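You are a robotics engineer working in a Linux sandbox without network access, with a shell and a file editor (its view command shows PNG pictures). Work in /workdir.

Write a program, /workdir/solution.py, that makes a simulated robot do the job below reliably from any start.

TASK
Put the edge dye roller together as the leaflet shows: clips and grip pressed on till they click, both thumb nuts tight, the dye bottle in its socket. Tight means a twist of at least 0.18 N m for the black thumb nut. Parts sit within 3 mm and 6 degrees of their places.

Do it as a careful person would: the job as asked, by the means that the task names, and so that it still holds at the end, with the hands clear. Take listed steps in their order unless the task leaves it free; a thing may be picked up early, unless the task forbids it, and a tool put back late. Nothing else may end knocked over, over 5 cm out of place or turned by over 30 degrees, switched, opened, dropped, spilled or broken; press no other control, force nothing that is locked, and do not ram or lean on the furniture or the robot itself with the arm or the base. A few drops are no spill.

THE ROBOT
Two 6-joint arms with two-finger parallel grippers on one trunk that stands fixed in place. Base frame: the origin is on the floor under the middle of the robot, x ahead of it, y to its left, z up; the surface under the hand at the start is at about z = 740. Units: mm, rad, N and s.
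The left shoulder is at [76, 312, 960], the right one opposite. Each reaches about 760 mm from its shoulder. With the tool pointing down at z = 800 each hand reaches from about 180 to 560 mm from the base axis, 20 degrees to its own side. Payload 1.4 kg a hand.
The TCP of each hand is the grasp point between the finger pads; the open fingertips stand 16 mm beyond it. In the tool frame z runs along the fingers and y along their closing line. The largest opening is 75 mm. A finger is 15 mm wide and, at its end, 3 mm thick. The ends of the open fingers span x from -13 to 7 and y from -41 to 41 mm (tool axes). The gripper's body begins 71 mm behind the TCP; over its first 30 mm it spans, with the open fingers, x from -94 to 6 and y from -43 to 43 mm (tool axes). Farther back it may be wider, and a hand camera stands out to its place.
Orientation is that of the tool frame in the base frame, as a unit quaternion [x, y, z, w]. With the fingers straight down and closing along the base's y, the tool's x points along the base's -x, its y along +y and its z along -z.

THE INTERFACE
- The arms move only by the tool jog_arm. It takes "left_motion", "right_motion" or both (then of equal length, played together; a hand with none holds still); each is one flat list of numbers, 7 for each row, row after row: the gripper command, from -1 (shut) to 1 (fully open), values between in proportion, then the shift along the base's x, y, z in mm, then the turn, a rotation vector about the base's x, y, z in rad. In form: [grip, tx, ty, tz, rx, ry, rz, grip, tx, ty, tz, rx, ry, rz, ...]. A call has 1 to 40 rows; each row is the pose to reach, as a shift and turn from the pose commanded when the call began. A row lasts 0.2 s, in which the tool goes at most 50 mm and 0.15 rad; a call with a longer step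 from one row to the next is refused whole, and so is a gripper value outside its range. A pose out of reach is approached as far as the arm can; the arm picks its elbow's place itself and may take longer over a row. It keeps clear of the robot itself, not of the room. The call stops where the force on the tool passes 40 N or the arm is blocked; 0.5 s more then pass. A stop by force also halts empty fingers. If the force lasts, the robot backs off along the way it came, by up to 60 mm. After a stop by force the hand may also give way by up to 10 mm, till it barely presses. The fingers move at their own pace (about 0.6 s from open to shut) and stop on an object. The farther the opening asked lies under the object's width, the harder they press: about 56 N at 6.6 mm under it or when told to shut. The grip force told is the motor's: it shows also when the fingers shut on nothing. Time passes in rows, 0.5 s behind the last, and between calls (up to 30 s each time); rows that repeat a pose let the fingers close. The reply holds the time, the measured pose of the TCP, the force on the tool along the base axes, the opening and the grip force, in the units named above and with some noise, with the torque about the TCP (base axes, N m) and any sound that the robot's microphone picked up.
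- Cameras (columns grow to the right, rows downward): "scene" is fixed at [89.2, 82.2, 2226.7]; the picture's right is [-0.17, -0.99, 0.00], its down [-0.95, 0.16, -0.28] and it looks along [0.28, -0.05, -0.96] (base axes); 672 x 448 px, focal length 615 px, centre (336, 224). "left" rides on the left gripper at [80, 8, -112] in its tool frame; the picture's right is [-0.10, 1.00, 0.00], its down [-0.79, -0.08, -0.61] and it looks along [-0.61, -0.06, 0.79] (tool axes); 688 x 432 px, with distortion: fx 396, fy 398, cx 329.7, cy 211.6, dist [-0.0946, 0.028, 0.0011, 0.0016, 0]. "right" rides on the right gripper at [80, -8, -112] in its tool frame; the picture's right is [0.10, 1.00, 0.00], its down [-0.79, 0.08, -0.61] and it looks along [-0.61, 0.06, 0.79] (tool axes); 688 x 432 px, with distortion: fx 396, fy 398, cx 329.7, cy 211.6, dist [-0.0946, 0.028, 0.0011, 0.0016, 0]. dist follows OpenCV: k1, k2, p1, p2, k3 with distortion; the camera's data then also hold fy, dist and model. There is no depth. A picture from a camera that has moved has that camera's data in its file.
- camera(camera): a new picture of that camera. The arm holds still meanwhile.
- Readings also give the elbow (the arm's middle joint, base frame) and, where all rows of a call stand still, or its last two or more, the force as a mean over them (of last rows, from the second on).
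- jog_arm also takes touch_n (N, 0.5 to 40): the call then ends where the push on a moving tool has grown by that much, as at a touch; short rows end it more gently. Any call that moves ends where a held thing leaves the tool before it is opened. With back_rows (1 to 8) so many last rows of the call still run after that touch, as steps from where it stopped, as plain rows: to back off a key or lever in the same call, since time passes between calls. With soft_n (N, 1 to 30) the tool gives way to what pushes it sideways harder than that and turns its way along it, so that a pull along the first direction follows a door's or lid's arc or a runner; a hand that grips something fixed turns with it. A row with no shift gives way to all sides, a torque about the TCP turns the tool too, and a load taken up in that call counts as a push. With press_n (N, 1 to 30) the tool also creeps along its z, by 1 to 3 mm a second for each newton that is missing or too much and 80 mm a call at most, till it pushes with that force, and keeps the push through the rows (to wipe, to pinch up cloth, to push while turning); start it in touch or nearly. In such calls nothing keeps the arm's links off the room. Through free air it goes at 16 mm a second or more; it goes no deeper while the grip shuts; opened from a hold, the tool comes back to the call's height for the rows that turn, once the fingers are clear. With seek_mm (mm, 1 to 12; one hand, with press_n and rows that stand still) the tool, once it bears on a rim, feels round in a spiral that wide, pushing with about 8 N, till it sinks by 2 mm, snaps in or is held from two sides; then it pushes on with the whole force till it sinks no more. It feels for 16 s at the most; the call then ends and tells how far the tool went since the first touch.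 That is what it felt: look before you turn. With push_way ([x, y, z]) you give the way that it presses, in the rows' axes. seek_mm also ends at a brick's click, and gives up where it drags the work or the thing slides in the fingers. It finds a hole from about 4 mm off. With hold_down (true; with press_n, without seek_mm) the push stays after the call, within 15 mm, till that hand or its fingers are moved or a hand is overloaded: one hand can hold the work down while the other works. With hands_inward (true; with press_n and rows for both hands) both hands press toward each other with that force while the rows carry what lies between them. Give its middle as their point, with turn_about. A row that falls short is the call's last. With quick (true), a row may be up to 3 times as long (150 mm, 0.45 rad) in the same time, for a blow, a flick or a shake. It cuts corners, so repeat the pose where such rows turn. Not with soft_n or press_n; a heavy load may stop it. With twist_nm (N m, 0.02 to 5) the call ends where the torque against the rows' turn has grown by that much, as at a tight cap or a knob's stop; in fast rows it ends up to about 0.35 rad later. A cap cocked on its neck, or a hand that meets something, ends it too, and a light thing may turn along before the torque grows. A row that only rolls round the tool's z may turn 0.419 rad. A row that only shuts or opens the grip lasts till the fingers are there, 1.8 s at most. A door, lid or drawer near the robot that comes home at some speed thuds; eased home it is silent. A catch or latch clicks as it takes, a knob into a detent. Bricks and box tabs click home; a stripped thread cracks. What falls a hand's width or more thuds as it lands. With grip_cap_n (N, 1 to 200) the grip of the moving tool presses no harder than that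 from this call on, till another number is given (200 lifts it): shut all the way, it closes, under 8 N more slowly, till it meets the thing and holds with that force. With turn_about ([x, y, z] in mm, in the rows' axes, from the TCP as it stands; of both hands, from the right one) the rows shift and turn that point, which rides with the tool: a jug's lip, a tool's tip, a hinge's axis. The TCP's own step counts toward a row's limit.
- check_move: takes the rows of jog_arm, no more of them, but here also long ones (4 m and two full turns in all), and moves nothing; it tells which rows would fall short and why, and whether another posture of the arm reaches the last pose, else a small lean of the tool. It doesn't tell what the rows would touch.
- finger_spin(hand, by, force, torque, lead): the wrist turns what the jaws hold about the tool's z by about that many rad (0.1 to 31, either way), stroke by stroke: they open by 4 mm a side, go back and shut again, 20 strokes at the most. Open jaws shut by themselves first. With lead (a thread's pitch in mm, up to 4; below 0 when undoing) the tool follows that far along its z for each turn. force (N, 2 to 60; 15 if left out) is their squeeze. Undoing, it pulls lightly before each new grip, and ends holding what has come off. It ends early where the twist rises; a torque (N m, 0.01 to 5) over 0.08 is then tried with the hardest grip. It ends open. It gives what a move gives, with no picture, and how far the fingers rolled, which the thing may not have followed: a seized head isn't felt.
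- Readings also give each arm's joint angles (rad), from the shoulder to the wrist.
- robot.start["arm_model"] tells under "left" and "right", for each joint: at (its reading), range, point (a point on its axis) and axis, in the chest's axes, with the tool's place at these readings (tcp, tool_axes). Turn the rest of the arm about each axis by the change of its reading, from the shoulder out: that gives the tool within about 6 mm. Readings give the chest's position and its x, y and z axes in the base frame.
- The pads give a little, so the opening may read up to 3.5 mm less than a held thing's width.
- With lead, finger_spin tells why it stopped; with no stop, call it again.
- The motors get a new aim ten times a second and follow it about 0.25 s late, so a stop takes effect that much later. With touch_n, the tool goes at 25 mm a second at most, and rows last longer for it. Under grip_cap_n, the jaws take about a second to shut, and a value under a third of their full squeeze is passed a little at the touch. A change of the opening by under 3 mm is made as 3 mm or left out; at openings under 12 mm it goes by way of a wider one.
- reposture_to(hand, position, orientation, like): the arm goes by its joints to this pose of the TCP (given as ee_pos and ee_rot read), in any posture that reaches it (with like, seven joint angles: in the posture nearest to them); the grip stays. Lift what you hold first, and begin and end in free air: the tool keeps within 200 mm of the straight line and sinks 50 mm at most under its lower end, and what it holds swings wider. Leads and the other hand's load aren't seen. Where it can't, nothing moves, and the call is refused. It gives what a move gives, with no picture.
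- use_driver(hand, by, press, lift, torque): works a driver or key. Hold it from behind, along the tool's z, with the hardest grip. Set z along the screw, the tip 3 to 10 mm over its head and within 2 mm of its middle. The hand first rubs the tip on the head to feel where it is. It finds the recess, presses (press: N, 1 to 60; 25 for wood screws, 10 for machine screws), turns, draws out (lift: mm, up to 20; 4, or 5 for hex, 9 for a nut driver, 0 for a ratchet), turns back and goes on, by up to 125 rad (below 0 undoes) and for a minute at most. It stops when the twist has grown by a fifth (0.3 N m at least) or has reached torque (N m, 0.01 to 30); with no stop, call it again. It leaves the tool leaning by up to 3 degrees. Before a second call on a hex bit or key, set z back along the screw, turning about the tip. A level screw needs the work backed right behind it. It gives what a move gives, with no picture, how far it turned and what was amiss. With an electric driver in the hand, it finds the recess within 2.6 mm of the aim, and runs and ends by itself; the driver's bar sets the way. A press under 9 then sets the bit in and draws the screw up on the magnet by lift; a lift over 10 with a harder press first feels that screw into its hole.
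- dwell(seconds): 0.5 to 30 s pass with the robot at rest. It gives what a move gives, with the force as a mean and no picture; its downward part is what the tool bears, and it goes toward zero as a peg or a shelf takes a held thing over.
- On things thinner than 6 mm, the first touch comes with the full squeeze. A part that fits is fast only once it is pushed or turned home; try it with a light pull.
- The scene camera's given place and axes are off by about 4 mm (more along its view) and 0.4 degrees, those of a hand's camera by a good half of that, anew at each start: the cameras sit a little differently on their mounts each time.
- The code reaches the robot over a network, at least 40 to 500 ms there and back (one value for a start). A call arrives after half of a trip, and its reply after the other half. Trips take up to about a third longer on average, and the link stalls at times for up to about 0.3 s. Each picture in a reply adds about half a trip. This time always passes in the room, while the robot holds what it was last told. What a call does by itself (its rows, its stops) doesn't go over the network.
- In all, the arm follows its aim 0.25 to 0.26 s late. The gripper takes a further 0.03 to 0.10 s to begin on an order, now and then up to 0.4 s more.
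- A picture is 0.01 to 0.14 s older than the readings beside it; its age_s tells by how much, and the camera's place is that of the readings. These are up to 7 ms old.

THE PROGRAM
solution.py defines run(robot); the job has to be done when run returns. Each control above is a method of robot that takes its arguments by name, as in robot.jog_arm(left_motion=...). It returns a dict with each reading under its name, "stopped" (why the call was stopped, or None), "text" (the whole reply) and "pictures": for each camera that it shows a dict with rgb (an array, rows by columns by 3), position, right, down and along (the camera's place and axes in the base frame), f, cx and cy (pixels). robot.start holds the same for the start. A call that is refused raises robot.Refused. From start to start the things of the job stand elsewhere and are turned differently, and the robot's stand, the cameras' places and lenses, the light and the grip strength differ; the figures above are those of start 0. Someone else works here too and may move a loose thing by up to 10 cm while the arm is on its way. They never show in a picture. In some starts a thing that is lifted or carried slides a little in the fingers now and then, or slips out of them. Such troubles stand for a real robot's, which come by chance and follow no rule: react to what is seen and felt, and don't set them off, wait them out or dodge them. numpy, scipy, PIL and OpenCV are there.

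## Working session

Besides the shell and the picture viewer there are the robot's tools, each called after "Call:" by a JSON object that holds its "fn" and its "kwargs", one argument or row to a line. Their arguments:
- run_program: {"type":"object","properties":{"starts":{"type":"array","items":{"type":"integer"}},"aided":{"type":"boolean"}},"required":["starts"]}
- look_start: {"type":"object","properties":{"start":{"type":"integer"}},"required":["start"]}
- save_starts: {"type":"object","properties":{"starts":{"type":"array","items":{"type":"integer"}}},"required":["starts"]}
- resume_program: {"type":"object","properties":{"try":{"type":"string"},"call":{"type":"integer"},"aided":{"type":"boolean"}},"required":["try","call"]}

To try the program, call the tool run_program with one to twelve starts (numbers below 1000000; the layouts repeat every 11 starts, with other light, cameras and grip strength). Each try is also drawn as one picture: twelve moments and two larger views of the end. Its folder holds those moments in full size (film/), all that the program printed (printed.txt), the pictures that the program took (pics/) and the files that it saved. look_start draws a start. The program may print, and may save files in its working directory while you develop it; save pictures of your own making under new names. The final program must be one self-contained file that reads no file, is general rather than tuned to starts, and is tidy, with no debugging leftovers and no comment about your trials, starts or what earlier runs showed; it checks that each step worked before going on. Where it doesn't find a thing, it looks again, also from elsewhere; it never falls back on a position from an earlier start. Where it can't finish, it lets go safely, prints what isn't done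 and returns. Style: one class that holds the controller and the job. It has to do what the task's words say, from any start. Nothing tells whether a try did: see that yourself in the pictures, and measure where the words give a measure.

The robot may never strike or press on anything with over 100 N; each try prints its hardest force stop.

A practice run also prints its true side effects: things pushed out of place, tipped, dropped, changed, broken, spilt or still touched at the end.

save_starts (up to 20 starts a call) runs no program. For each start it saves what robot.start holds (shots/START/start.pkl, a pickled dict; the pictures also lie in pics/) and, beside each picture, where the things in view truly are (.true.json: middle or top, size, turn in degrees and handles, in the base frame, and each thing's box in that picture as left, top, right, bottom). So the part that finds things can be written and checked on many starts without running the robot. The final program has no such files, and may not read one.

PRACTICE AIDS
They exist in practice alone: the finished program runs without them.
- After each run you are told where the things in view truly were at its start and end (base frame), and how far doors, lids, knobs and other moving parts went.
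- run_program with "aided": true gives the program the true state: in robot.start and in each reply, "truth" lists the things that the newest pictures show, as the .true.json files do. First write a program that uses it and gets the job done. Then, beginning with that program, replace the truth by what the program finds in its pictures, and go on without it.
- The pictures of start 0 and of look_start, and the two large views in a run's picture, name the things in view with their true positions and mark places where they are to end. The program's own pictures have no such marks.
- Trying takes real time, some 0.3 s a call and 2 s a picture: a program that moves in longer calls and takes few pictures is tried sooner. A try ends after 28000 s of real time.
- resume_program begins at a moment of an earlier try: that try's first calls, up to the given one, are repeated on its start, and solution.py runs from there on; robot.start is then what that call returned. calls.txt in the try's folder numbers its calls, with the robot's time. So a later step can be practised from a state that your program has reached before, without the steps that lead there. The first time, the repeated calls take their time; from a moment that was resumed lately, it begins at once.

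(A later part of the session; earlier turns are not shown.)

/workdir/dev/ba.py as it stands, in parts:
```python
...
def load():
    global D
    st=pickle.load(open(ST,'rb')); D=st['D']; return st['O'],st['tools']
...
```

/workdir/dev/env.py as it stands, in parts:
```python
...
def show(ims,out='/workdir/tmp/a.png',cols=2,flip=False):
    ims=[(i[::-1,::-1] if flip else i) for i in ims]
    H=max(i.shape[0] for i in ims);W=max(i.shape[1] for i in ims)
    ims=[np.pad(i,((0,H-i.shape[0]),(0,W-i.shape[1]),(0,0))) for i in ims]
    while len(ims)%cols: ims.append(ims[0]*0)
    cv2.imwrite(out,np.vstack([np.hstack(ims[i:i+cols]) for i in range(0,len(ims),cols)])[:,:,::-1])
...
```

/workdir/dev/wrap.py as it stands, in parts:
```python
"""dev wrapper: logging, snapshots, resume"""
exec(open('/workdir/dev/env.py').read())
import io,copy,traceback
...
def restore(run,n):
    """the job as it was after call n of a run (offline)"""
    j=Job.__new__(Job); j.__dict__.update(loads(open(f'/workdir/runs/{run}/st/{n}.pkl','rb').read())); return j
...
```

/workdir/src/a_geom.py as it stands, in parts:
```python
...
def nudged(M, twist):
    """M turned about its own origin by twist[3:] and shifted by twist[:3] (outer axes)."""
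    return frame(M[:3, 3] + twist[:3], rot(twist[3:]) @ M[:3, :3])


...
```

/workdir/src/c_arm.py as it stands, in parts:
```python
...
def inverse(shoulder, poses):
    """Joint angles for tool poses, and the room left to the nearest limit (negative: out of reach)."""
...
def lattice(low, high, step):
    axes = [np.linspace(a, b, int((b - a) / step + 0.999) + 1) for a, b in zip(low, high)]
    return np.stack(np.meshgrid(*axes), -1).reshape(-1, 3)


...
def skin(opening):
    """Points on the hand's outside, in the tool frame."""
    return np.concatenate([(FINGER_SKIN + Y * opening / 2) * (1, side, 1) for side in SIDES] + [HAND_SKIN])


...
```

View /workdir/tmp/a.png

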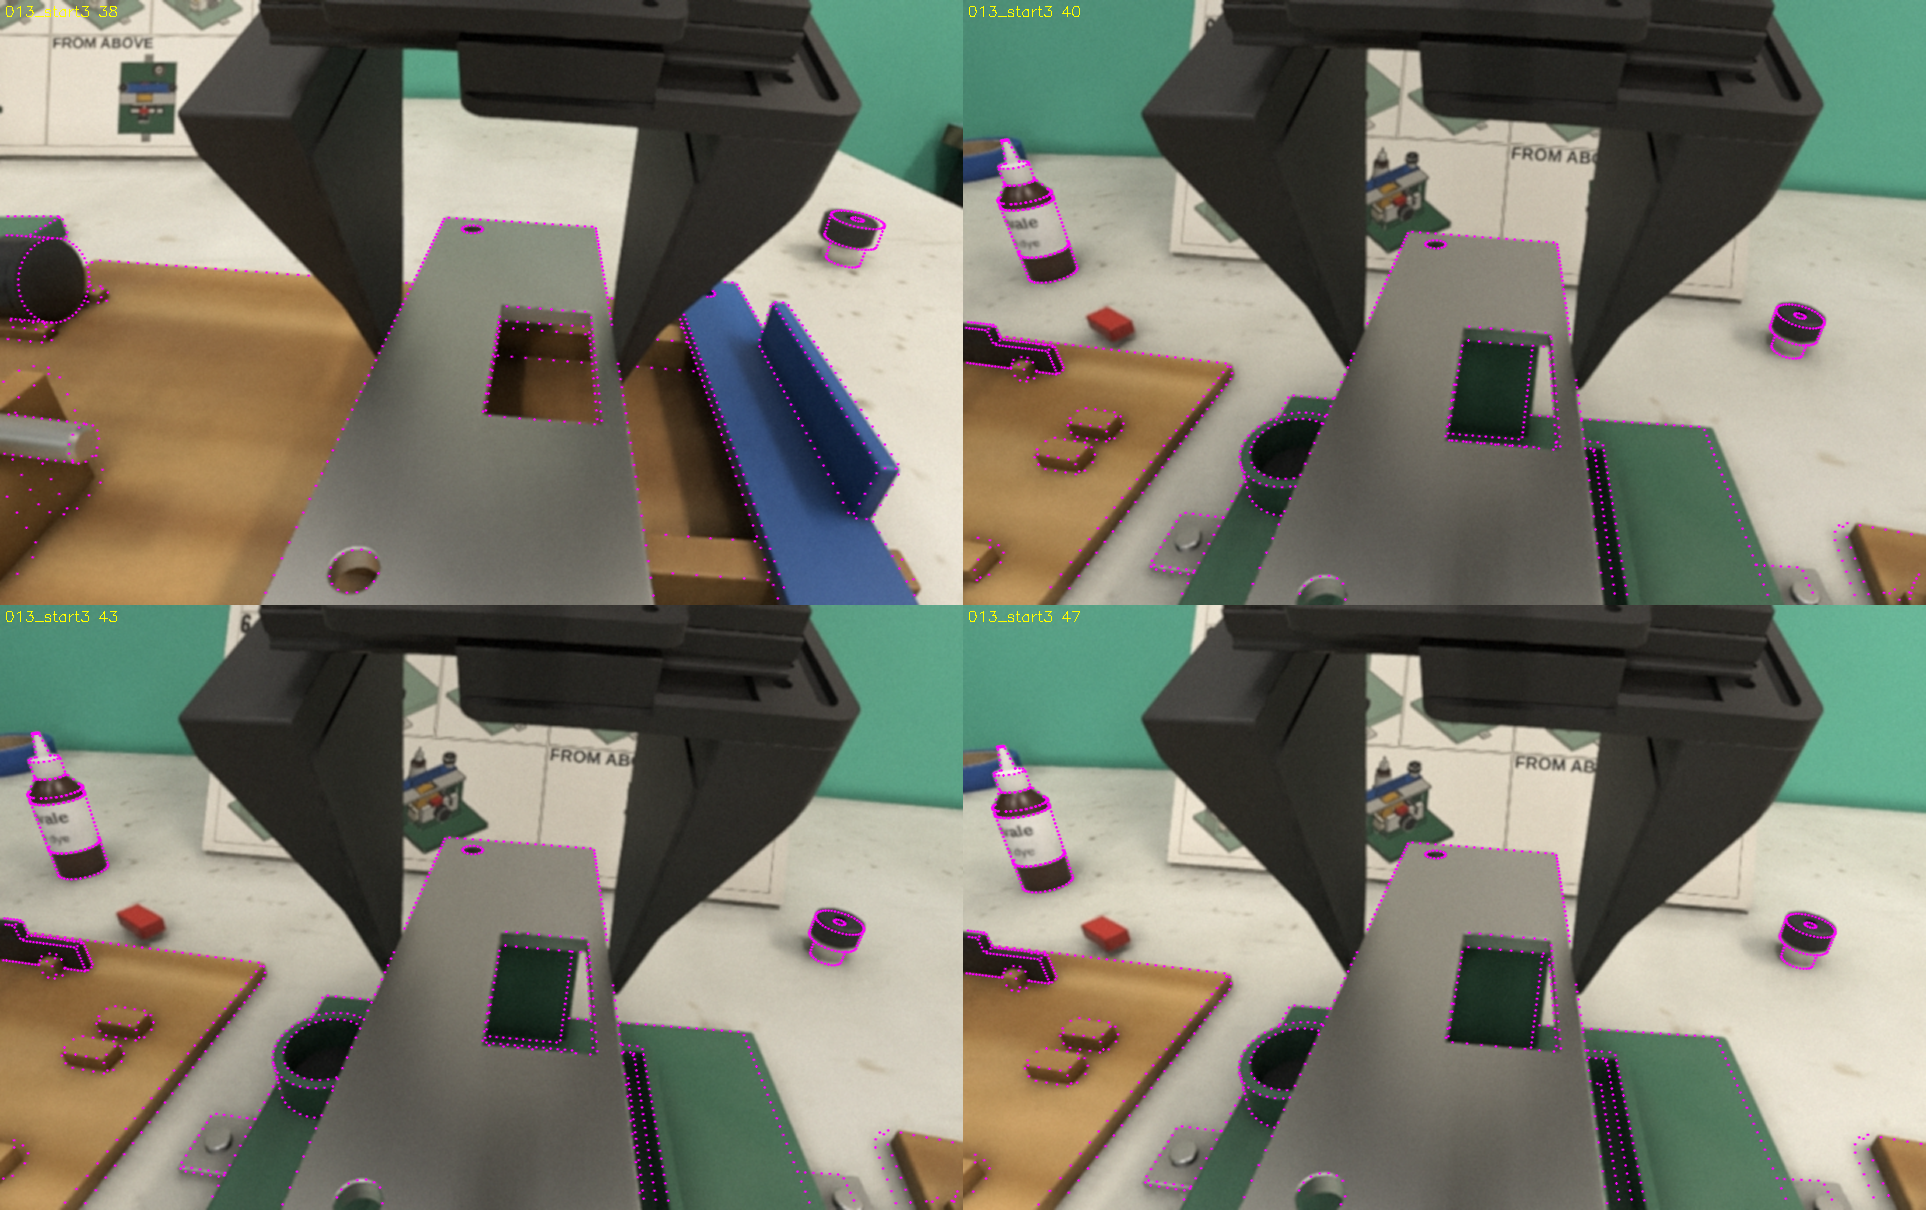

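```bash
cd /workdir && cat > tmp/blk.py <<'E'
exec(open('/workdir/dev/wrap.py').read())
def calls(run):
    f=open(f'/workdir/runs/{run}/mv.pkl','rb'); o={}
    for _ in range(100000):
        try: n,name,k,r=pickle.load(f)
        except EOFError: break
        o[n]=(k,r)
    return o
for run,ns in (('013_start10',(134,135,198,227,228,229,230)),('013_start8',(148,179,180,200,228,265,266))):
    C=calls(run)
    for n in ns:
        k,r=C[n]; h='left' if 'left_motion' in k else 'right'; j=restore(run,n-1); arm=j.arms[h=='right']; m=np.reshape(k[h+'_motion'],(-1,7))
        row=len(m)-1
        if r['stopped']:
            import re; row=int(re.search(r'row (\d+)',r['text']).group(1))-1
        cmd=nudged(arm.aim,m[row,1:]); q,room=inverse(arm.shoulder,cmd); q0=inverse(arm.shoulder,arm.read)[0]
        print(run,n,h,'row',row+1,'/',len(m),r['stopped'],'d',gap(cmd,arm.read)[:3].round(0),'|%.0f|'%norm(gap(cmd,arm.read)[:3]),'ang %.2f'%norm(gap(cmd,arm.read)[3:]),'q',q,'dq',q-q0,'room %.2f'%room)
E
timeout 100 python tmp/blk.py; python - <<'E'
import pickle,collections,re
o=pickle.load(open('/workdir/runs/013_start11/body.pkl','rb')); print(len(o))
c=collections.Counter(re.sub(r'[-\d.]+','#',t)[:260] for _,_,t in o)
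for k,v in c.most_common(12): print(v,k)
E
```

```text
013_start10 134 left row 11 / 11 None d [-13.   4. -47.] |49| ang 0.07 q [-0.14  0.94  1.33  0.92 -0.    0.11] dq [-0.    0.09  0.04 -0.07  0.01 -0.  ] room 0.58
013_start10 135 left row 11 / 11 None d [-19.   6. -62.] |65| ang 0.09 q [-0.14  0.97  1.35  0.89  0.    0.11] dq [-0.    0.12  0.06 -0.09  0.02 -0.  ] room 0.61
013_start10 198 left row 12 / 12 None d [-16.  11. -68.] |71| ang 0.09 q [-0.29  1.06  1.18  0.98  0.02  0.26] dq [-0.    0.13  0.06 -0.1   0.03 -0.  ] room 0.52
013_start10 227 right row 16 / 16 None d [-7. 37. 25.] |45| ang 0.15 q [0.83 0.97 1.19 0.16 0.35 0.78] dq [ 0.03 -0.01 -0.02 -0.09  0.07  0.  ] room 0.77
013_start10 228 right row 17 / 17 stopped in row 17 (right hand): the arm was blocked; the commanded pose is now the measured one d [-19.  69.  52.] |89| ang 0.29 q [0.87 0.97 1.17 0.06 0.43 0.78] dq [ 0.06 -0.01 -0.04 -0.17  0.13  0.  ] room 0.73
013_start10 229 right row 31 / 31 stopped in row 31 (right hand): the arm was blocked; the commanded pose is now the measured one d [-34. 101.  81.] |134| ang 0.44 q [ 0.9   0.96  1.15 -0.01  0.48  0.78] dq [ 0.09 -0.02 -0.05 -0.26  0.2   0.  ] room 0.70
013_start10 230 right row 38 / 38 stopped in row 38 (right hand): the arm was blocked; the commanded pose is now the measured one d [-53. 129. 112.] |179| ang 0.58 q [ 0.94  0.96  1.11 -0.08  0.54  0.78] dq [ 0.12 -0.03 -0.07 -0.35  0.26  0.  ] room 0.66
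013_start8 148 right row 14 / 14 None d [-71. -49. -97.] |130| ang 0.38 q [ 0.3   1.03  1.34  0.98  0.01 -1.9 ] dq [ 0.    0.15  0.09  0.1  -0.17  0.  ] room 0.13
013_start8 179 left row 15 / 15 None d [-66.  41. -85.] |115| ang 0.33 q [-0.67  1.09  1.18  0.74  0.28  0.58] dq [-0.    0.12  0.07  0.13 -0.05 -0.  ] room 0.76
013_start8 180 left row 15 / 15 stopped in row 15 (left hand): the arm was blocked; the commanded pose is now the measured one d [ -91.   57. -106.] |151| ang 0.43 q [-0.67  1.13  1.2   0.78  0.26  0.58] dq [-0.    0.16  0.09  0.17 -0.07  0.  ] room 0.72
013_start8 200 left row 15 / 15 stopped in row 15 (left hand): the arm was blocked; the commanded pose is now the measured one d [ -89.   56. -106.] |149| ang 0.43 q [-0.67  1.13  1.2   0.79  0.27  0.59] dq [-0.    0.16  0.09  0.17 -0.07  0.  ] room 0.71
013_start8 228 left row 15 / 15 None d [ -87.   52. -106.] |146| ang 0.42 q [-0.68  1.17  1.12  0.84  0.29  0.61] dq [-0.    0.16  0.09  0.16 -0.08  0.  ] room 0.66
013_start8 265 right row 14 / 14 None d [-17.  85.  38.] |95| ang 0.31 q [ 0.33  0.88  1.33  0.66  0.56 -1.83] dq [ 0.11 -0.   -0.02 -0.09  0.25 -0.  ] room 0.20
013_start8 266 right row 14 / 14 None d [-28. 111.  54.] |126| ang 0.42 q [ 0.38  0.88  1.33  0.62  0.65 -1.83] dq [ 0.14 -0.01 -0.02 -0.13  0.33 -0.  ] room 0.20
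900
729 every row is in reach
49 right hand would fall short: row # (row #: the arm would meet the robot's body; short by # mm and # rad; no clear posture reaches the last pose from here)
45 left hand would fall short: row # (row #: the arm would meet the robot's body; short by # mm and # rad; no clear posture reaches the last pose from here)
41 left hand would fall short: row # (row #: the arm would meet the robot's body; short by # mm and # rad; no clear posture reaches the last pose from here; it does with the tool turned by [#, #, #] rad about the base axes)
33 right hand would fall short: row # (row #: the arm would meet the robot's body; short by # mm and # rad; no clear posture reaches the last pose from here; it does with the tool turned by [#, #, #] rad about the base axes)
2 right hand would fall short: row # (row #: the arm would meet the robot's body; short by # mm and # rad; another posture of the arm reaches the last pose)
1 right hand would fall short: row # (row #: the arm would meet the other arm; short by # mm and # rad; no clear posture reaches the last pose from here; it does with the tool turned by [#, #, #] rad about the base axes)
```

```bash
cd /workdir && sed -n '/^\[250 /,/^\[285/p' runs/013_start8/log.txt | grep pic | cut -c1-220; S=1.4 C=2 timeout 100 python dev/ov.py 013_start8 257 268 274 277
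```

```text
       pic252 r roller :0.45(-0.7 1.3 -0.8)0.2 cheek:0.57(0.1 0.3 -0.0)0.1 clip:0.69(0.1 0.4 0.4)0.2 grip:0.59(0.1 -0.1 -0.4)0.2 base:0.62(0.1 -0.1 -0.2)0.0
       pic254 r roller :0.46(-0.4 0.1 -0.1)0.1 cheek:0.81(0.2 0.3 0.0)0.1 roller:0.68(-0.0 0.1 -0.1)0.0 grip:0.59(0.0 -0.0 -0.1)0.1 base:0.62(0.1 -0.1 0.1)0.1
       pic257 r roller :0.49(-0.1 -1.1 0.1)0.1 cheek:0.79(0.5 -0.1 0.0)0.1 roller:0.68(0.1 -0.0 -0.1)0.0 grip:0.60(-0.0 -0.0 -0.1)0.0 base:0.62(0.1 -0.2 0.1)0.1
       pic262 r roller :0.48(-1.0 0.8 -0.1)0.2 cheek:0.68(0.2 0.6 0.3)0.1 roller:0.40(0.0 0.0 0.0)0.0 grip:0.53(0.1 -0.0 -0.1)0.3 base:0.69(-0.1 0.1 0.3)0.1
       pic268 r roller :0.46(-1.0 1.7 -0.6)0.3 cheek:0.70(-0.2 0.4 0.3)0.1 roller:0.20(0.0 0.0 0.0)0.0 grip:0.45(0.0 -0.3 -1.7)3.1 base:0.69(-0.1 0.4 0.5)0.2
       pic274 r roller :0.58(1.0 -1.9 1.4)0.2 cheek:0.68(0.3 -0.3 -0.1)0.1 roller:0.32(0.0 0.0 0.0)0.0 base:0.67(0.4 -0.1 0.0)0.1 grip:0.69(-0.2 -2.4 -1.5)0.4
       pic276 r roller :0.55(-0.2 1.2 -0.1)0.2 cheek:0.68(-0.6 0.6 0.0)0.2 plate:- grip:0.68(-0.2 -0.0 -0.4)0.2
       pic279 r roller :0.52(-0.3 -0.4 -0.4)0.0 cheek:0.73(0.2 -0.1 -0.3)0.1 base:0.73(0.2 -0.0 0.1)0.1 grip:0.61(0.0 -0.1 0.8)0.8
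       pic281 r roller :0.46(-0.7 -0.6 0.2)0.1 base:0.74(0.2 -0.1 0.1)0.1 cheek:0.68(-0.0 0.0 -0.2)0.1 grip:0.50(-0.3 -0.1 0.8)0.7
       pic284 r roller :0.48(-0.8 -0.5 1.3)0.1 base:0.73(0.3 0.3 0.7)0.1 cheek:0.19(0.0 0.0 0.0)0.0 grip:0.44(0.3 -0.3 0.4)3.6
```

View /workdir/tmp/a.png

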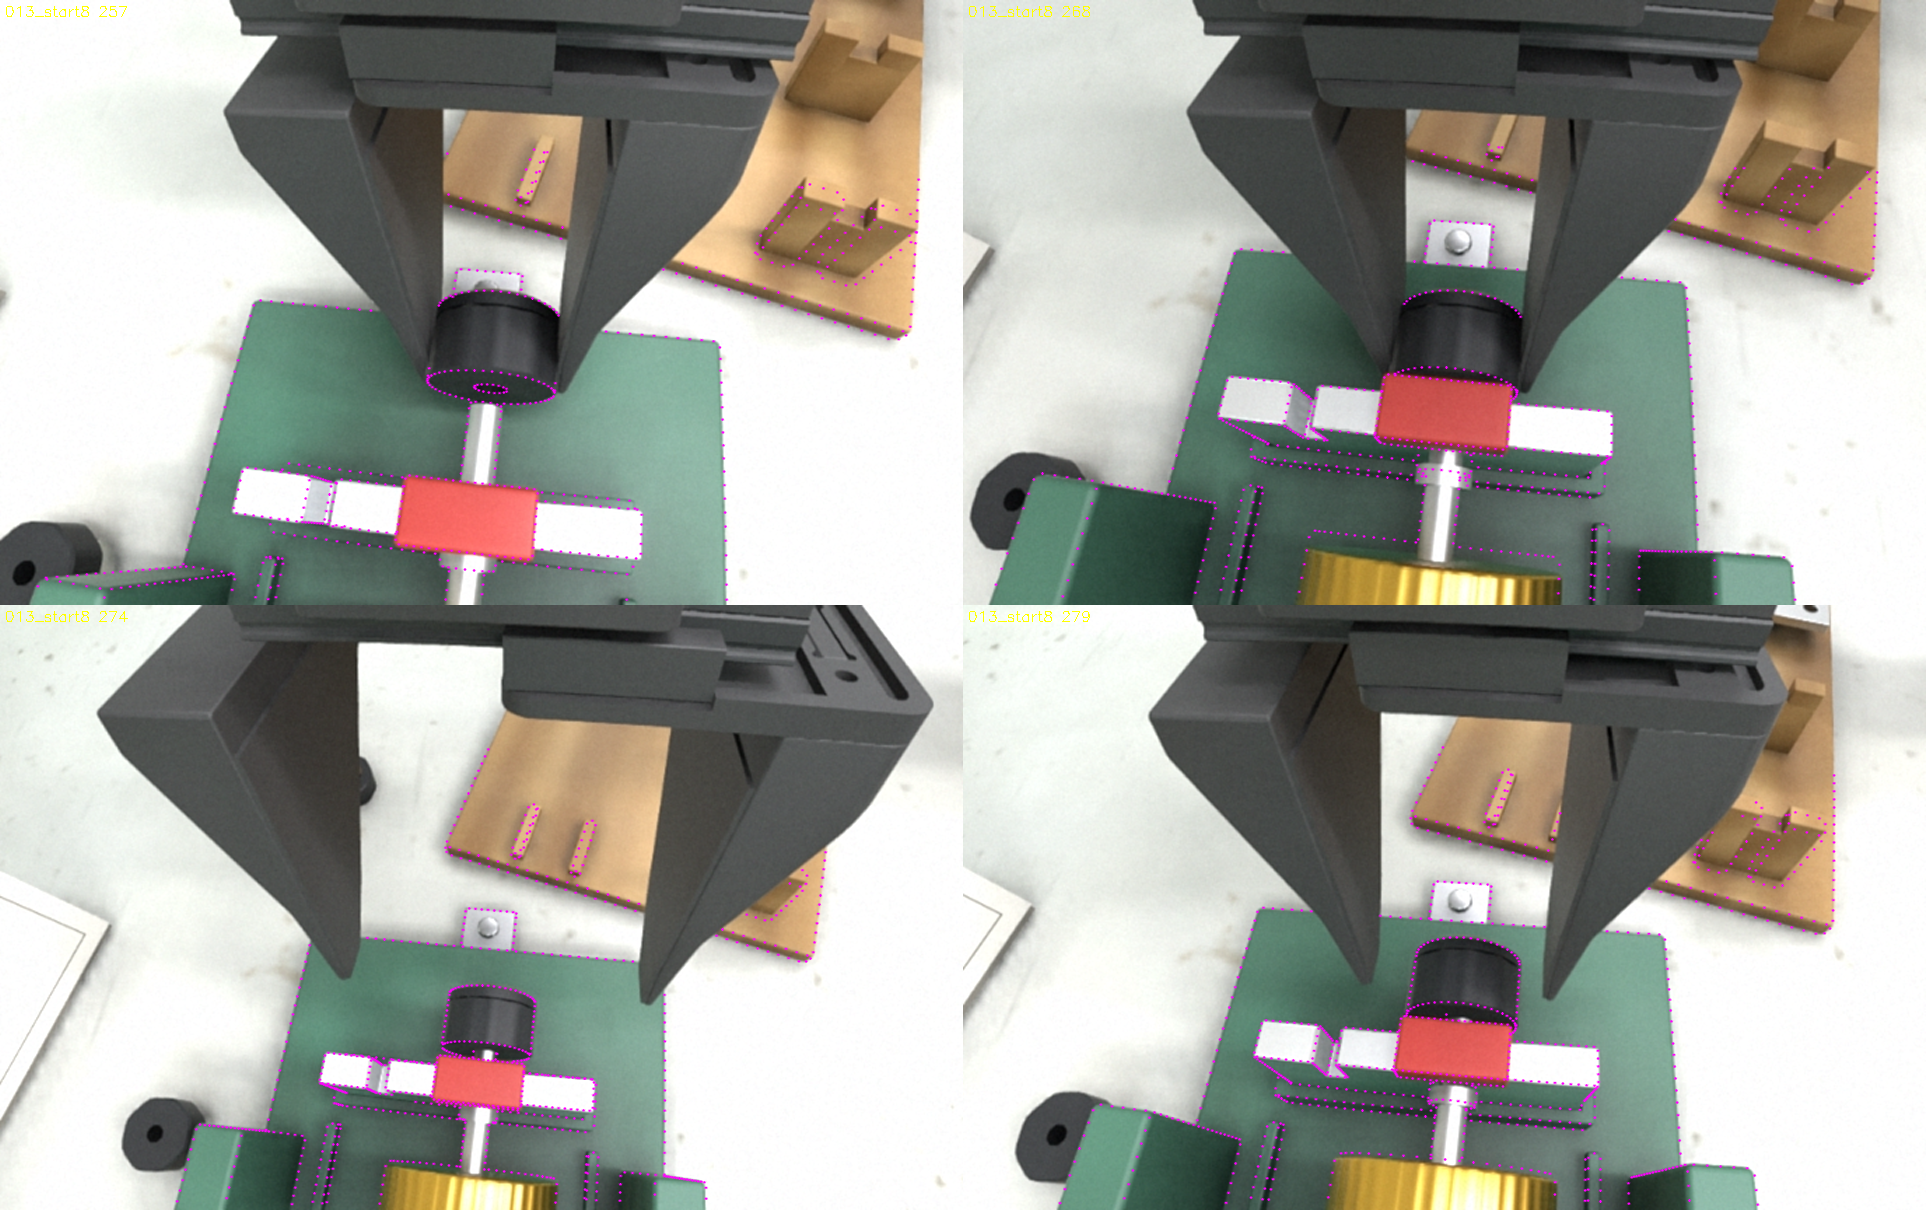

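```bash
cd /workdir && cat > tmp/body.py <<'E'
exec(open('/workdir/dev/env.py').read())
import re
o=pickle.load(open('/workdir/runs/013_start11/body.pkl','rb'))
o=[x for x in o if 'other arm' not in x[2]]
bad=np.array(['body' in t for _,_,t in o]); M=np.array([m for _,m,_ in o]); short=np.array([float(re.search(r'short by ([\d.]+)',t).group(1)) if 'short by' in t else 0 for _,_,t in o])
def P(pts): return np.array(pts,float)@M[:,:3,:3].transpose(0,2,1)+M[:,None,:3,3]
def sep(v):
    s=np.argsort(v); err=np.cumsum(~bad[s])+(bad.sum()-np.cumsum(bad[s])); k=err.argmin(); return err[k],round(v[s][k],1),round(v[bad].max(),1),round(v[~bad].min(),1)
sets={'skin':skin(75),'hand':HAND_SKIN,'cam':[(80,0,-112)],'camtop':[(95,0,-130)],'wrist':[-WRIST_TO_TCP],'tcp':[(0,0,0)],'fing':skin(75)[:2*len(FINGER_SKIN)]}
for n,p in sets.items():
    Q=P(p); print(n,'x',sep(Q[...,0].min(1)),'r',sep(np.hypot(Q[...,0],Q[...,1]).min(1)))
import matplotlib; matplotlib.use('Agg'); import matplotlib.pyplot as plt
f,ax=plt.subplots(2,3,figsize=(18,10))
for i,n in enumerate(('cam','wrist','skin')):
    Q=P(sets[n]); k=np.hypot(Q[...,0],Q[...,1]).argmin(1); Q=Q[np.arange(len(Q)),k]
    ax[0,i].scatter(Q[:,1],Q[:,0],c=np.where(bad,'r','g'),s=8); ax[0,i].set_title(n); ax[0,i].grid()
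    ax[1,i].scatter(np.hypot(Q[:,0],Q[:,1]),Q[:,2],c=np.where(bad,'r','g'),s=8); ax[1,i].grid()
plt.tight_layout(); plt.savefig('/workdir/tmp/a.png',dpi=80)
E
timeout 100 python tmp/body.py
```

```text
skin x (np.int64(128), np.float64(81.2), np.float64(158.5), np.float64(6.2)) r (np.int64(145), np.float64(86.4), np.float64(335.7), np.float64(43.0))
hand x (np.int64(132), np.float64(77.6), np.float64(192.7), np.float64(6.2)) r (np.int64(147), np.float64(86.3), np.float64(335.7), np.float64(43.0))
cam x (np.int64(156), np.float64(112.1), np.float64(338.2), np.float64(72.0)) r (np.int64(166), np.float64(106.4), np.float64(419.8), np.float64(91.4))
camtop x (np.int64(158), np.float64(91.8), np.float64(350.3), np.float64(53.9)) r (np.int64(167), np.float64(102.0), np.float64(433.4), np.float64(81.3))
wrist x (np.int64(121), np.float64(201.9), np.float64(306.5), np.float64(77.5)) r (np.int64(131), np.float64(214.5), np.float64(487.4), np.float64(118.3))
tcp x (np.int64(120), np.float64(194.7), np.float64(304.2), np.float64(170.4)) r (np.int64(140), np.float64(207.8), np.float64(405.6), np.float64(178.0))
fing x (np.int64(107), np.float64(141.2), np.float64(250.7), np.float64(48.0)) r (np.int64(128), np.float64(148.6), np.float64(350.3), np.float64(79.0))Traceback (most recent call last):
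  File "/workdir/tmp/body.py", line 12, in <module>
    import matplotlib; matplotlib.use('Agg'); import matplotlib.pyplot as plt
    ^^^^^^^^^^^^^^^^^
ModuleNotFoundError: No module named 'matplotlib'
```

```bash
cd /workdir && python - <<'E'
s=open('tmp/body.py').read(); open('tmp/body0.py','w').write(s[:s.index('for n,p in sets')])
E
cat > tmp/body2.py <<'E'
exec(open('/workdir/tmp/body0.py').read())
side=np.array([1 if h=='left' else -1 for h,_,_ in o]); SH=np.array([(60,300*s,960) for s in side],float)
q=np.array([inverse(s,m)[0] for s,m in zip(SH,M)]); q[:,[0,4,5]]*=side[:,None]
def plot(xs,ys,title):
    im=np.full((420,520,3),255,np.uint8); x0,x1,y0,y1=xs.min(),xs.max(),ys.min(),ys.max()
    for x,y,b in zip(xs,ys,bad): cv2.circle(im,(int(20+480*(x-x0)/(x1-x0)),int(400-370*(y-y0)/(y1-y0))),2,(255,0,0) if b else (0,160,0),-1)
    cv2.putText(im,f'{title} x {x0:.2f}..{x1:.2f} y {y0:.2f}..{y1:.2f}',(4,14),0,.45,(0,0,0),1); return im
for k in range(6): print(k,sep(q[:,k]),sep(-q[:,k]))
ims=[]
for n in ('tcp','wrist','cam'):
    Q=P(sets[n])[:,0]; ims+=[plot(Q[:,1]*side,Q[:,0],n+' y,x'),plot(Q[:,0],Q[:,2],n+' x,z'),plot(np.hypot(*(Q-SH)[:,:2].T),Q[:,2],n+' r_sh,z')]
show(ims,cols=3)
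E
timeout 100 python tmp/body2.py
```

```text
0 (np.int64(138), np.float64(-1.3), np.float64(0.4), np.float64(-1.5)) (np.int64(171), np.float64(-0.4), np.float64(1.5), np.float64(-0.4))
1 (np.int64(169), np.float64(-0.5), np.float64(1.4), np.float64(-0.5)) (np.int64(170), np.float64(-1.4), np.float64(0.5), np.float64(-1.4))
2 (np.int64(169), np.float64(0.5), np.float64(2.7), np.float64(0.5)) (np.int64(161), np.float64(-2.7), np.float64(-0.5), np.float64(-2.7))
3 (np.int64(168), np.float64(-1.1), np.float64(1.4), np.float64(-1.1)) (np.int64(171), np.float64(-1.4), np.float64(1.2), np.float64(-1.4))
4 (np.int64(171), np.float64(-0.8), np.float64(0.5), np.float64(-0.8)) (np.int64(171), np.float64(-0.8), np.float64(0.6), np.float64(-0.8))
5 (np.int64(169), np.float64(-2.0), np.float64(1.8), np.float64(-1.9)) (np.int64(171), np.float64(-2.0), np.float64(2.0), np.float64(-2.0))
```

View /workdir/tmp/a.png

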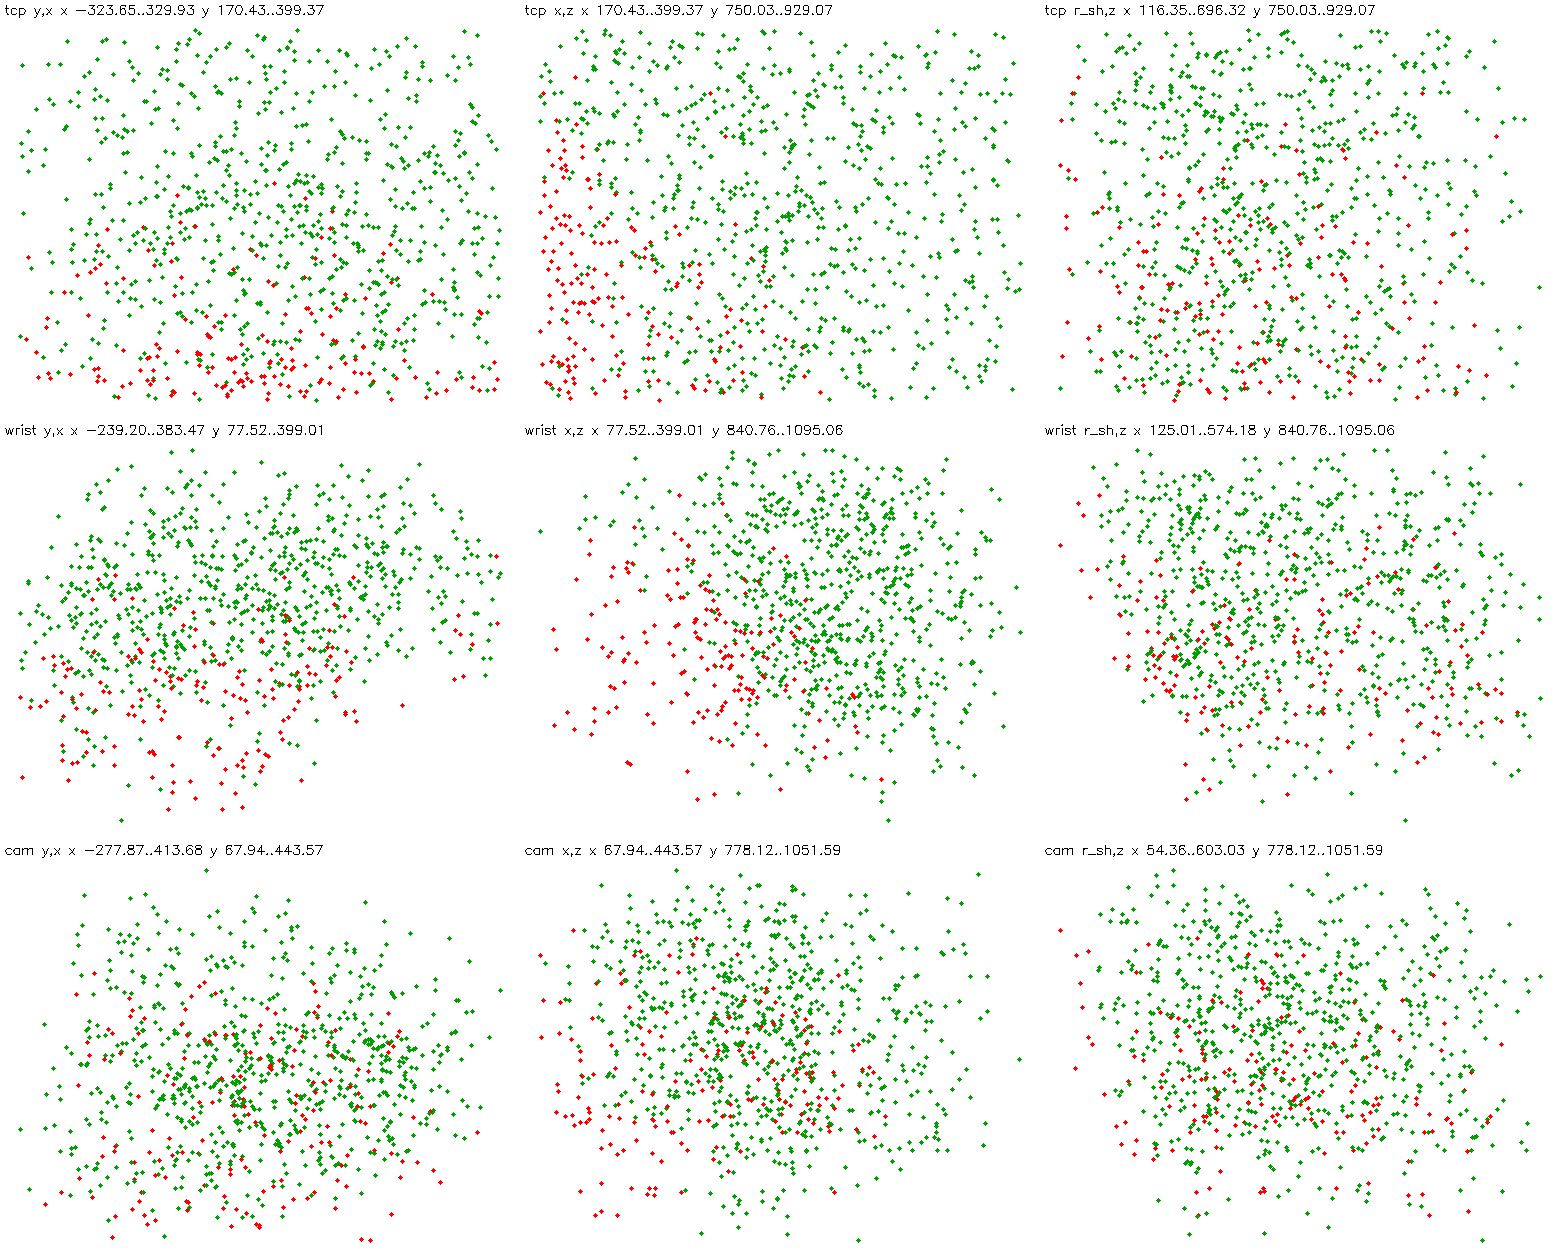

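```bash
cd /workdir && cat > tmp/body3.py <<'E'
exec(open('/workdir/tmp/body0.py').read())
from scipy.optimize import differential_evolution
F=skin(75)[:2*len(FINGER_SKIN)]; body=np.r_[lattice((-100,-48,-95),(12,48,-62),20),lattice((-90,-45,-215),(0,45,-125),45)]; cam=lattice((66,-24,-138),(106,24,-100),14)
for name,pts in (('all',skin(75)),('nocam',np.r_[F,body])):
    Q=P(pts); res=[]
    for z0 in range(820,980,10):
        for z1 in (0,760,790,820,850):
            for y0 in (300,350,400,600):
                for m in (0,20):
                    d=np.stack([Q[...,0]-100,Q[...,2]-z0,z1-Q[...,2],np.abs(Q[...,1])-y0],-1)
                    v=np.where((d[...,1:]<0).all(-1),Q[...,0],999).min(1)
                    if m==0: res.append((sep(v),z0,z1,y0))
    res.sort(key=lambda r:r[0][0]); print(name,[(tuple(map(float,r[0])),)+r[1:] for r in res[:4]])
E
timeout 300 python tmp/body3.py
```

```text
all [((23.0, 158.5, 999.0, 93.5), 860, 790, 400), ((23.0, 158.5, 999.0, 93.5), 860, 790, 600), ((24.0, 158.5, 999.0, 93.5), 860, 790, 350), ((24.0, 159.9, 999.0, 93.5), 860, 820, 400)]
nocam [((27.0, 160.2, 999.0, 142.4), 860, 790, 400), ((27.0, 160.2, 999.0, 142.4), 860, 790, 600), ((28.0, 160.2, 999.0, 142.4), 860, 790, 350), ((29.0, 160.2, 999.0, 142.4), 860, 760, 400)]
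```

```bash
cd /workdir && cat > tmp/body4.py <<'E'
exec(open('/workdir/tmp/body0.py').read())
side=np.array([1 if h=='left' else -1 for h,_,_ in o]); SH=np.array([(60,300*s,960) for s in side],float)
pts=np.array([(x,y,z) for y in (-1,1) for x,y,z in [(7,y*41,16),(10,y*60,-60),(-102,y*60,-45),(-90,y*45,-215),(0,y*45,-215),(106,y*24,-100),(106,y*24,-138)]])
Q=P(pts)
for z0 in (840,850,860,870,880):
  for x0 in (130,140,150,160):
    d=np.hypot(np.maximum(Q[...,0]-x0,0),np.maximum(Q[...,2]-z0,0))+np.minimum(np.maximum(Q[...,0]-x0,Q[...,2]-z0),0)
    v=d.min(1); print(z0,x0,[float(x) for x in sep(v)],np.sort(v[bad])[-12:].round())
x0,z0=150,860
v=(np.hypot(np.maximum(Q[...,0]-x0,0),np.maximum(Q[...,2]-z0,0))+np.minimum(np.maximum(Q[...,0]-x0,Q[...,2]-z0),0)).min(1)
ped=np.hypot(*(Q-SH[:,None])[...,:2].transpose(2,0,1)).min(1); ped2=np.hypot(*(Q-SH[:,None]*(1,-1,1))[...,:2].transpose(2,0,1)).min(1)
for k in np.flatnonzero(bad&(v>12)): print(o[k][0],M[k,:3,3].round(),'v %.0f ped %.0f %.0f'%(v[k],ped[k],ped2[k]),short[k],inverse(SH[k],M[k])[0])
print(np.sort(ped[~bad])[:20].round())
E
timeout 300 python tmp/body4.py
```

```text
840 130 [49.0, 28.8, 53.2, 8.7] [37. 38. 39. 39. 41. 44. 44. 44. 49. 50. 53. 53.]
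840 140 [45.0, 22.1, 46.6, 4.5] [32. 34. 34. 35. 36. 37. 39. 40. 40. 44. 46. 47.]
840 150 [44.0, 14.6, 43.9, -5.5] [24. 29. 30. 30. 30. 30. 32. 33. 35. 37. 40. 44.]
840 160 [48.0, 6.1, 43.9, -15.5] [20. 20. 20. 21. 22. 27. 30. 31. 32. 35. 36. 44.]
850 130 [53.0, 29.5, 46.9, -1.3] [33. 34. 35. 36. 37. 38. 39. 40. 42. 43. 44. 47.]
850 140 [53.0, 18.1, 43.2, -1.3] [27. 27. 28. 29. 30. 31. 34. 34. 39. 39. 40. 43.]
850 150 [45.0, 9.5, 36.6, -5.5] [22. 24. 24. 24. 25. 26. 29. 30. 30. 32. 34. 37.]
850 160 [45.0, 2.5, 33.9, -15.5] [14. 19. 20. 20. 20. 20. 21. 22. 25. 27. 27. 34.]
860 130 [62.0, 23.0, 43.2, -11.2] [30. 32. 33. 33. 33. 33. 35. 36. 36. 39. 42. 43.]
860 140 [60.0, 17.4, 34.5, -11.3] [23. 24. 24. 25. 26. 28. 29. 30. 32. 33. 33. 34.]
860 150 [53.0, 8.1, 33.2, -11.3] [16. 17. 17. 18. 19. 21. 24. 24. 25. 29. 30. 33.]
860 160 [45.0, -0.5, 26.6, -15.5] [11. 12. 14. 14. 15. 16. 18. 19. 20. 20. 24. 27.]
870 130 [70.0, 15.4, 40.1, -21.2] [27. 28. 29. 29. 30. 31. 33. 35. 36. 36. 39. 40.]
870 140 [65.0, 13.9, 30.2, -21.2] [20. 21. 22. 23. 23. 23. 25. 26. 26. 29. 29. 30.]
870 150 [61.0, 9.5, 24.5, -21.3] [13. 13. 14. 15. 16. 18. 19. 20. 20. 22. 23. 24.]
870 160 [53.0, -1.9, 21.6, -21.3] [ 6.  7.  7.  8.  9. 11. 11. 14. 14. 19. 20. 22.]
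880 130 [75.0, 15.5, 39.9, -29.8] [26. 27. 28. 28. 29. 30. 31. 33. 34. 35. 36. 40.]
880 140 [73.0, 5.5, 29.9, -31.2] [17. 17. 18. 19. 20. 21. 22. 23. 25. 26. 29. 30.]
880 150 [66.0, 3.5, 19.9, -31.2] [10. 11. 12. 13. 13. 13. 15. 15. 16. 16. 19. 20.]
880 160 [63.0, -2.2, 13.8, -31.3] [ 3.  3.  4.  5.  6.  8.  9. 10. 10. 12. 13. 14.]
left [260.  -2. 782.] v 19 ped 194 247 11.0 [-1.19  0.4   2.51 -0.48  0.32 -0.54]
left [187. 245. 906.] v 25 ped 22 520 17.0 [ 0.17 -0.52  2.56  0.99 -0.41  0.23]
left [178. 293. 885.] v 15 ped 68 498 7.0 [ 0.25 -0.4   2.53  1.14  0.04  1.27]
left [193.  16. 857.] v 14 ped 162 285 12.0 [-0.92 -0.09  2.63  0.08 -0.13  1.72]
left [191. -61. 873.] v 17 ped 227 171 12.0 [-1.42  0.27  2.06  0.32  0.54  0.27]
left [182. -21. 876.] v 18 ped 253 191 18.0 [-1.41  0.23  2.04  0.66  0.18 -1.13]
left [194. 322. 857.] v 16 ped 42 537 14.0 [ 0.14 -0.2   2.52  0.87  0.12  0.39]
left [ 179. -184.  879.] v 16 ped 299 121 16.0 [-1.28  0.4   2.1  -0.18  0.12  1.68]
left [236. 238. 805.] v 15 ped 110 444 4.0 [-0.61 -0.06  2.67  0.39  0.13 -0.75]
left [ 198. -137.  871.] v 33 ped 305 119 14.0 [-1.37  0.39  1.94  0.25  0.03 -1.25]
left [ 201. -109.  835.] v 15 ped 293 133 33.0 [-1.3   0.57  1.69  0.54  0.03 -0.51]
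left [185.  22. 832.] v 17 ped 245 233 41.0 [-1.29  0.3   2.1   0.75 -0.   -1.43]
right [ 225. -302.  812.] v 24 ped 36 573 41.0 [-0.18 -0.15  2.68  0.46  0.22  0.23]
right [ 195. -200.  843.] v 29 ped 92 410 20.0 [ 0.78 -0.4   2.69  0.79  0.11  1.82]
right [276. 204. 751.] v 13 ped 440 120 74.0 [ 1.27  1.08  1.16  0.66 -0.08  1.75]
right [195. -47. 852.] v 21 ped 192 262 23.0 [ 1.27  0.03  2.36  0.52 -0.07  1.26]
right [ 207. -108.  850.] v 24 ped 146 343 9.0 [ 0.98 -0.15  2.51  0.51  0.15  1.07]
right [ 172. -230.  898.] v 15 ped 41 438 6.0 [ 0.81 -0.4   2.48  1.05 -0.34 -0.56]
right [179. -42. 851.] v 13 ped 224 245 34.0 [ 1.3   0.21  2.13  0.8  -0.01  1.29]
right [237. 264. 830.] v 30 ped 423 70 8.0 [1.31 0.86 1.36 0.17 0.01 0.7 ]
right [ 214. -192.  834.] v 16 ped 50 402 10.0 [ 0.8  -0.26  2.67  0.46 -0.14  0.31]
[63. 64. 64. 65. 65. 65. 74. 78. 79. 81. 82. 82. 83. 84. 85. 87. 88. 89. 89. 92.]
```

```bash
cd /workdir && cat tmp/t6.py; cat dev/lib.py | head -30; python - <<'E'
import pickle
f=open('/workdir/runs/013_start10/mv.pkl','rb')
for i in range(400):
    n,name,k,r=pickle.load(f)
    if n==135: print({a:b for a,b in r.items() if not a.startswith(('left','right'))}); break
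E
```

```text
exec(open('/workdir/dev/sim.py').read().split("if __name__")[0])
BASES.update({10:(482.5,199),1:(483,-199),8:(533,-50),6:(534,50),0:(533,-50),2:(533,0),3:(533,-50),4:(533,-50),5:(533,-50),7:(583,50),9:(533,50)})
q=np.array([.3,.5,1.4,.7,.3,-.5]); sh=np.array([60,300,960.]); Jn=np.array([gap(forward(sh,q+e*1e-6),forward(sh,q))/1e-6 for e in np.eye(6)]).T; assert abs(Jn-jacobian(sh,q)).max()<1e-2
for st in map(int,sys.argv[1:]):
    j=Job(Sim(st)); o=f'L{st}'; t0=time.time()
    for s,M in layout(st): j.add(s,M,doubt(1,1,1,1))
    b=j.things[0].pose
    for t in list(j.things):
        if t.sort in LOOSE and (abs(t.pose[:2,3]-b[:2,3])<(85,105)).all(): j.forget(t); j.add(t.sort,resting(t.sort,LEVEL,np.array([330,200,740.])),doubt(1,1,1,1))
    for sort in STEPS:
        for seat in range(len(sort.seats)):
            t=[t for t in j.known(sort) if t.seat is None][0]; o+=f' {sort.name[:3]}:'
            for k in range(4):
                m=j.plan(t,seat)
                if m is None: o+='NONE'; break
                T=m.goal@m.grasp.pose; o+=f'{m.arm.name[0]}{m.cost:.0f}/{angle(T[:3,2],-Z):.0f}'; t.pose=m.goal
                if m.seat is not None: break
                o+='>'; R=min(stances(sort,2,False),key=lambda R:norm(rotvec(nearest_spin(sort,frame(R=R),t.pose)[:3,:3]@t.pose[:3,:3].T))); t.pose=resting(sort,R,np.r_[carry(t.pose,sort.middle)[:2],740])
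            t.pose=j.seat_pose(sort,seat); t.seat=seat
    print(o,round(time.time()-t0),flush=True)
import numpy as np, pickle, os, sys, time, cv2, signal, threading
from scipy.spatial.transform import Rotation as Rot
np.set_printoptions(precision=2,suppress=True,linewidth=200)
def watchdog(sec):
    def h(*a): raise SystemExit('WATCHDOG')
    signal.signal(signal.SIGALRM,h); signal.alarm(int(sec))
    t=threading.Timer(sec+30,lambda:os._exit(3)); t.daemon=True; t.start()
DOWN=np.array([[-1,0,0],[0,1,0],[0,0,-1.]])
def Rv(v): return cv2.Rodrigues(np.array(v,float))[0]
def rv(R): return Rot.from_matrix(R).as_rotvec()
def Rx(a): return Rv([np.radians(a),0,0])
def Ry(a): return Rv([0,np.radians(a),0])
def Rz(a): return Rv([0,0,np.radians(a)])
def T(R=np.eye(3),p=(0,0,0)):
    M=np.eye(4); M[:3,:3]=R; M[:3,3]=p; return M
inv=np.linalg.inv
J=[0,1,3,4,5,6]
SH={'left':np.array([60,300.,960]),'right':np.array([60,-300.,960])}
L1,L2,L3,L4,OFF,BEND=264.,252.24,74.0,166.3,44.,0.2402
LIM=np.array([[-2.5,2.5],[-1.53,2.05],[.3,3.05],[-1.535,1.535],[-1.535,1.535],[-2.059,2.059]])
def canon(h,q7):
    q=np.array(q7,float)[J]; s=1 if h=='left' else -1
    return np.array([-s*q[0],q[1],q[2],q[3],s*(q[4]-np.pi/2),s*q[5]])
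def fk(h,q):
    a=q[1];b=a+q[2]-BEND;t=q[1]+q[2]+q[3]
    r=20+L1*np.sin(a)+L2*np.sin(b)+L3*np.sin(t); z=L1*np.cos(a)+L2*np.cos(b)+L3*np.cos(t)
    R=Rv([0,0,q[0]])@Rv([0,t-np.pi,0])@Rv([q[4],0,0])@Rv([0,0,q[5]])@DOWN
    return T(R,SH[h]+[r*np.cos(q[0]),r*np.sin(q[0]),z]+R@[OFF,0,L4])
def ik(h,M):
    R=M[:3,:3]; W=M[:3,3]-R@[OFF,0,L4]-SH[h]
{'stopped': None, 'text': "clock: 245.9\nleft_ee_pos: [474.3, 236.9, 811.3]\nleft_ee_rot: [0.011, 1.0, -0.009, 0.01]\nleft_wrist_force: [-2.1, -0.1, 22.8]\nleft_ft_torque: [0.02, 0.05, -0.01]\nleft_gripper_width: 12.9\nleft_gripper_force: 56.0\nleft_joint angles: [0.133, 0.852, 0.0, 1.288, 0.981, 1.555, 0.11]\nleft_elbow: [276.9, 270.9, 1134.1]\nright_ee_pos: [172.6, -642.1, 1033.3]\nright_ee_rot: [0.562, 0.813, -0.091, 0.124]\nright_wrist_force: [0.9, 0.5, 0.0]\nright_ft_torque: [-0.03, 0.01, -0.01]\nright_gripper_width: 74.9\nright_gripper_force: 0.0\nright_joint angles: [-1.25, 0.244, 0.0, 1.328, 1.262, 1.567, -0.038]\nright_elbow: [87.1, -380.1, 1215.9]\nleft joints allow a turn about the tool's z of: [2.269, -1.92]\nchest position: [-0.4, -0.1, 960.3]\nchest axes: [[1.0, 0.0, 0.0004], [0.0, 1.0, 0.0002], [-0.0004, -0.0002, 1.0]]\nheard: snap", 'clock': 245.9, 'chest position': [-0.4, -0.1, 960.3], 'chest axes': [[1.0, 0.0, 0.0004], [0.0, 1.0, 0.0002], [-0.0004, -0.0002, 1.0]], 'heard': 'snap'}
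```

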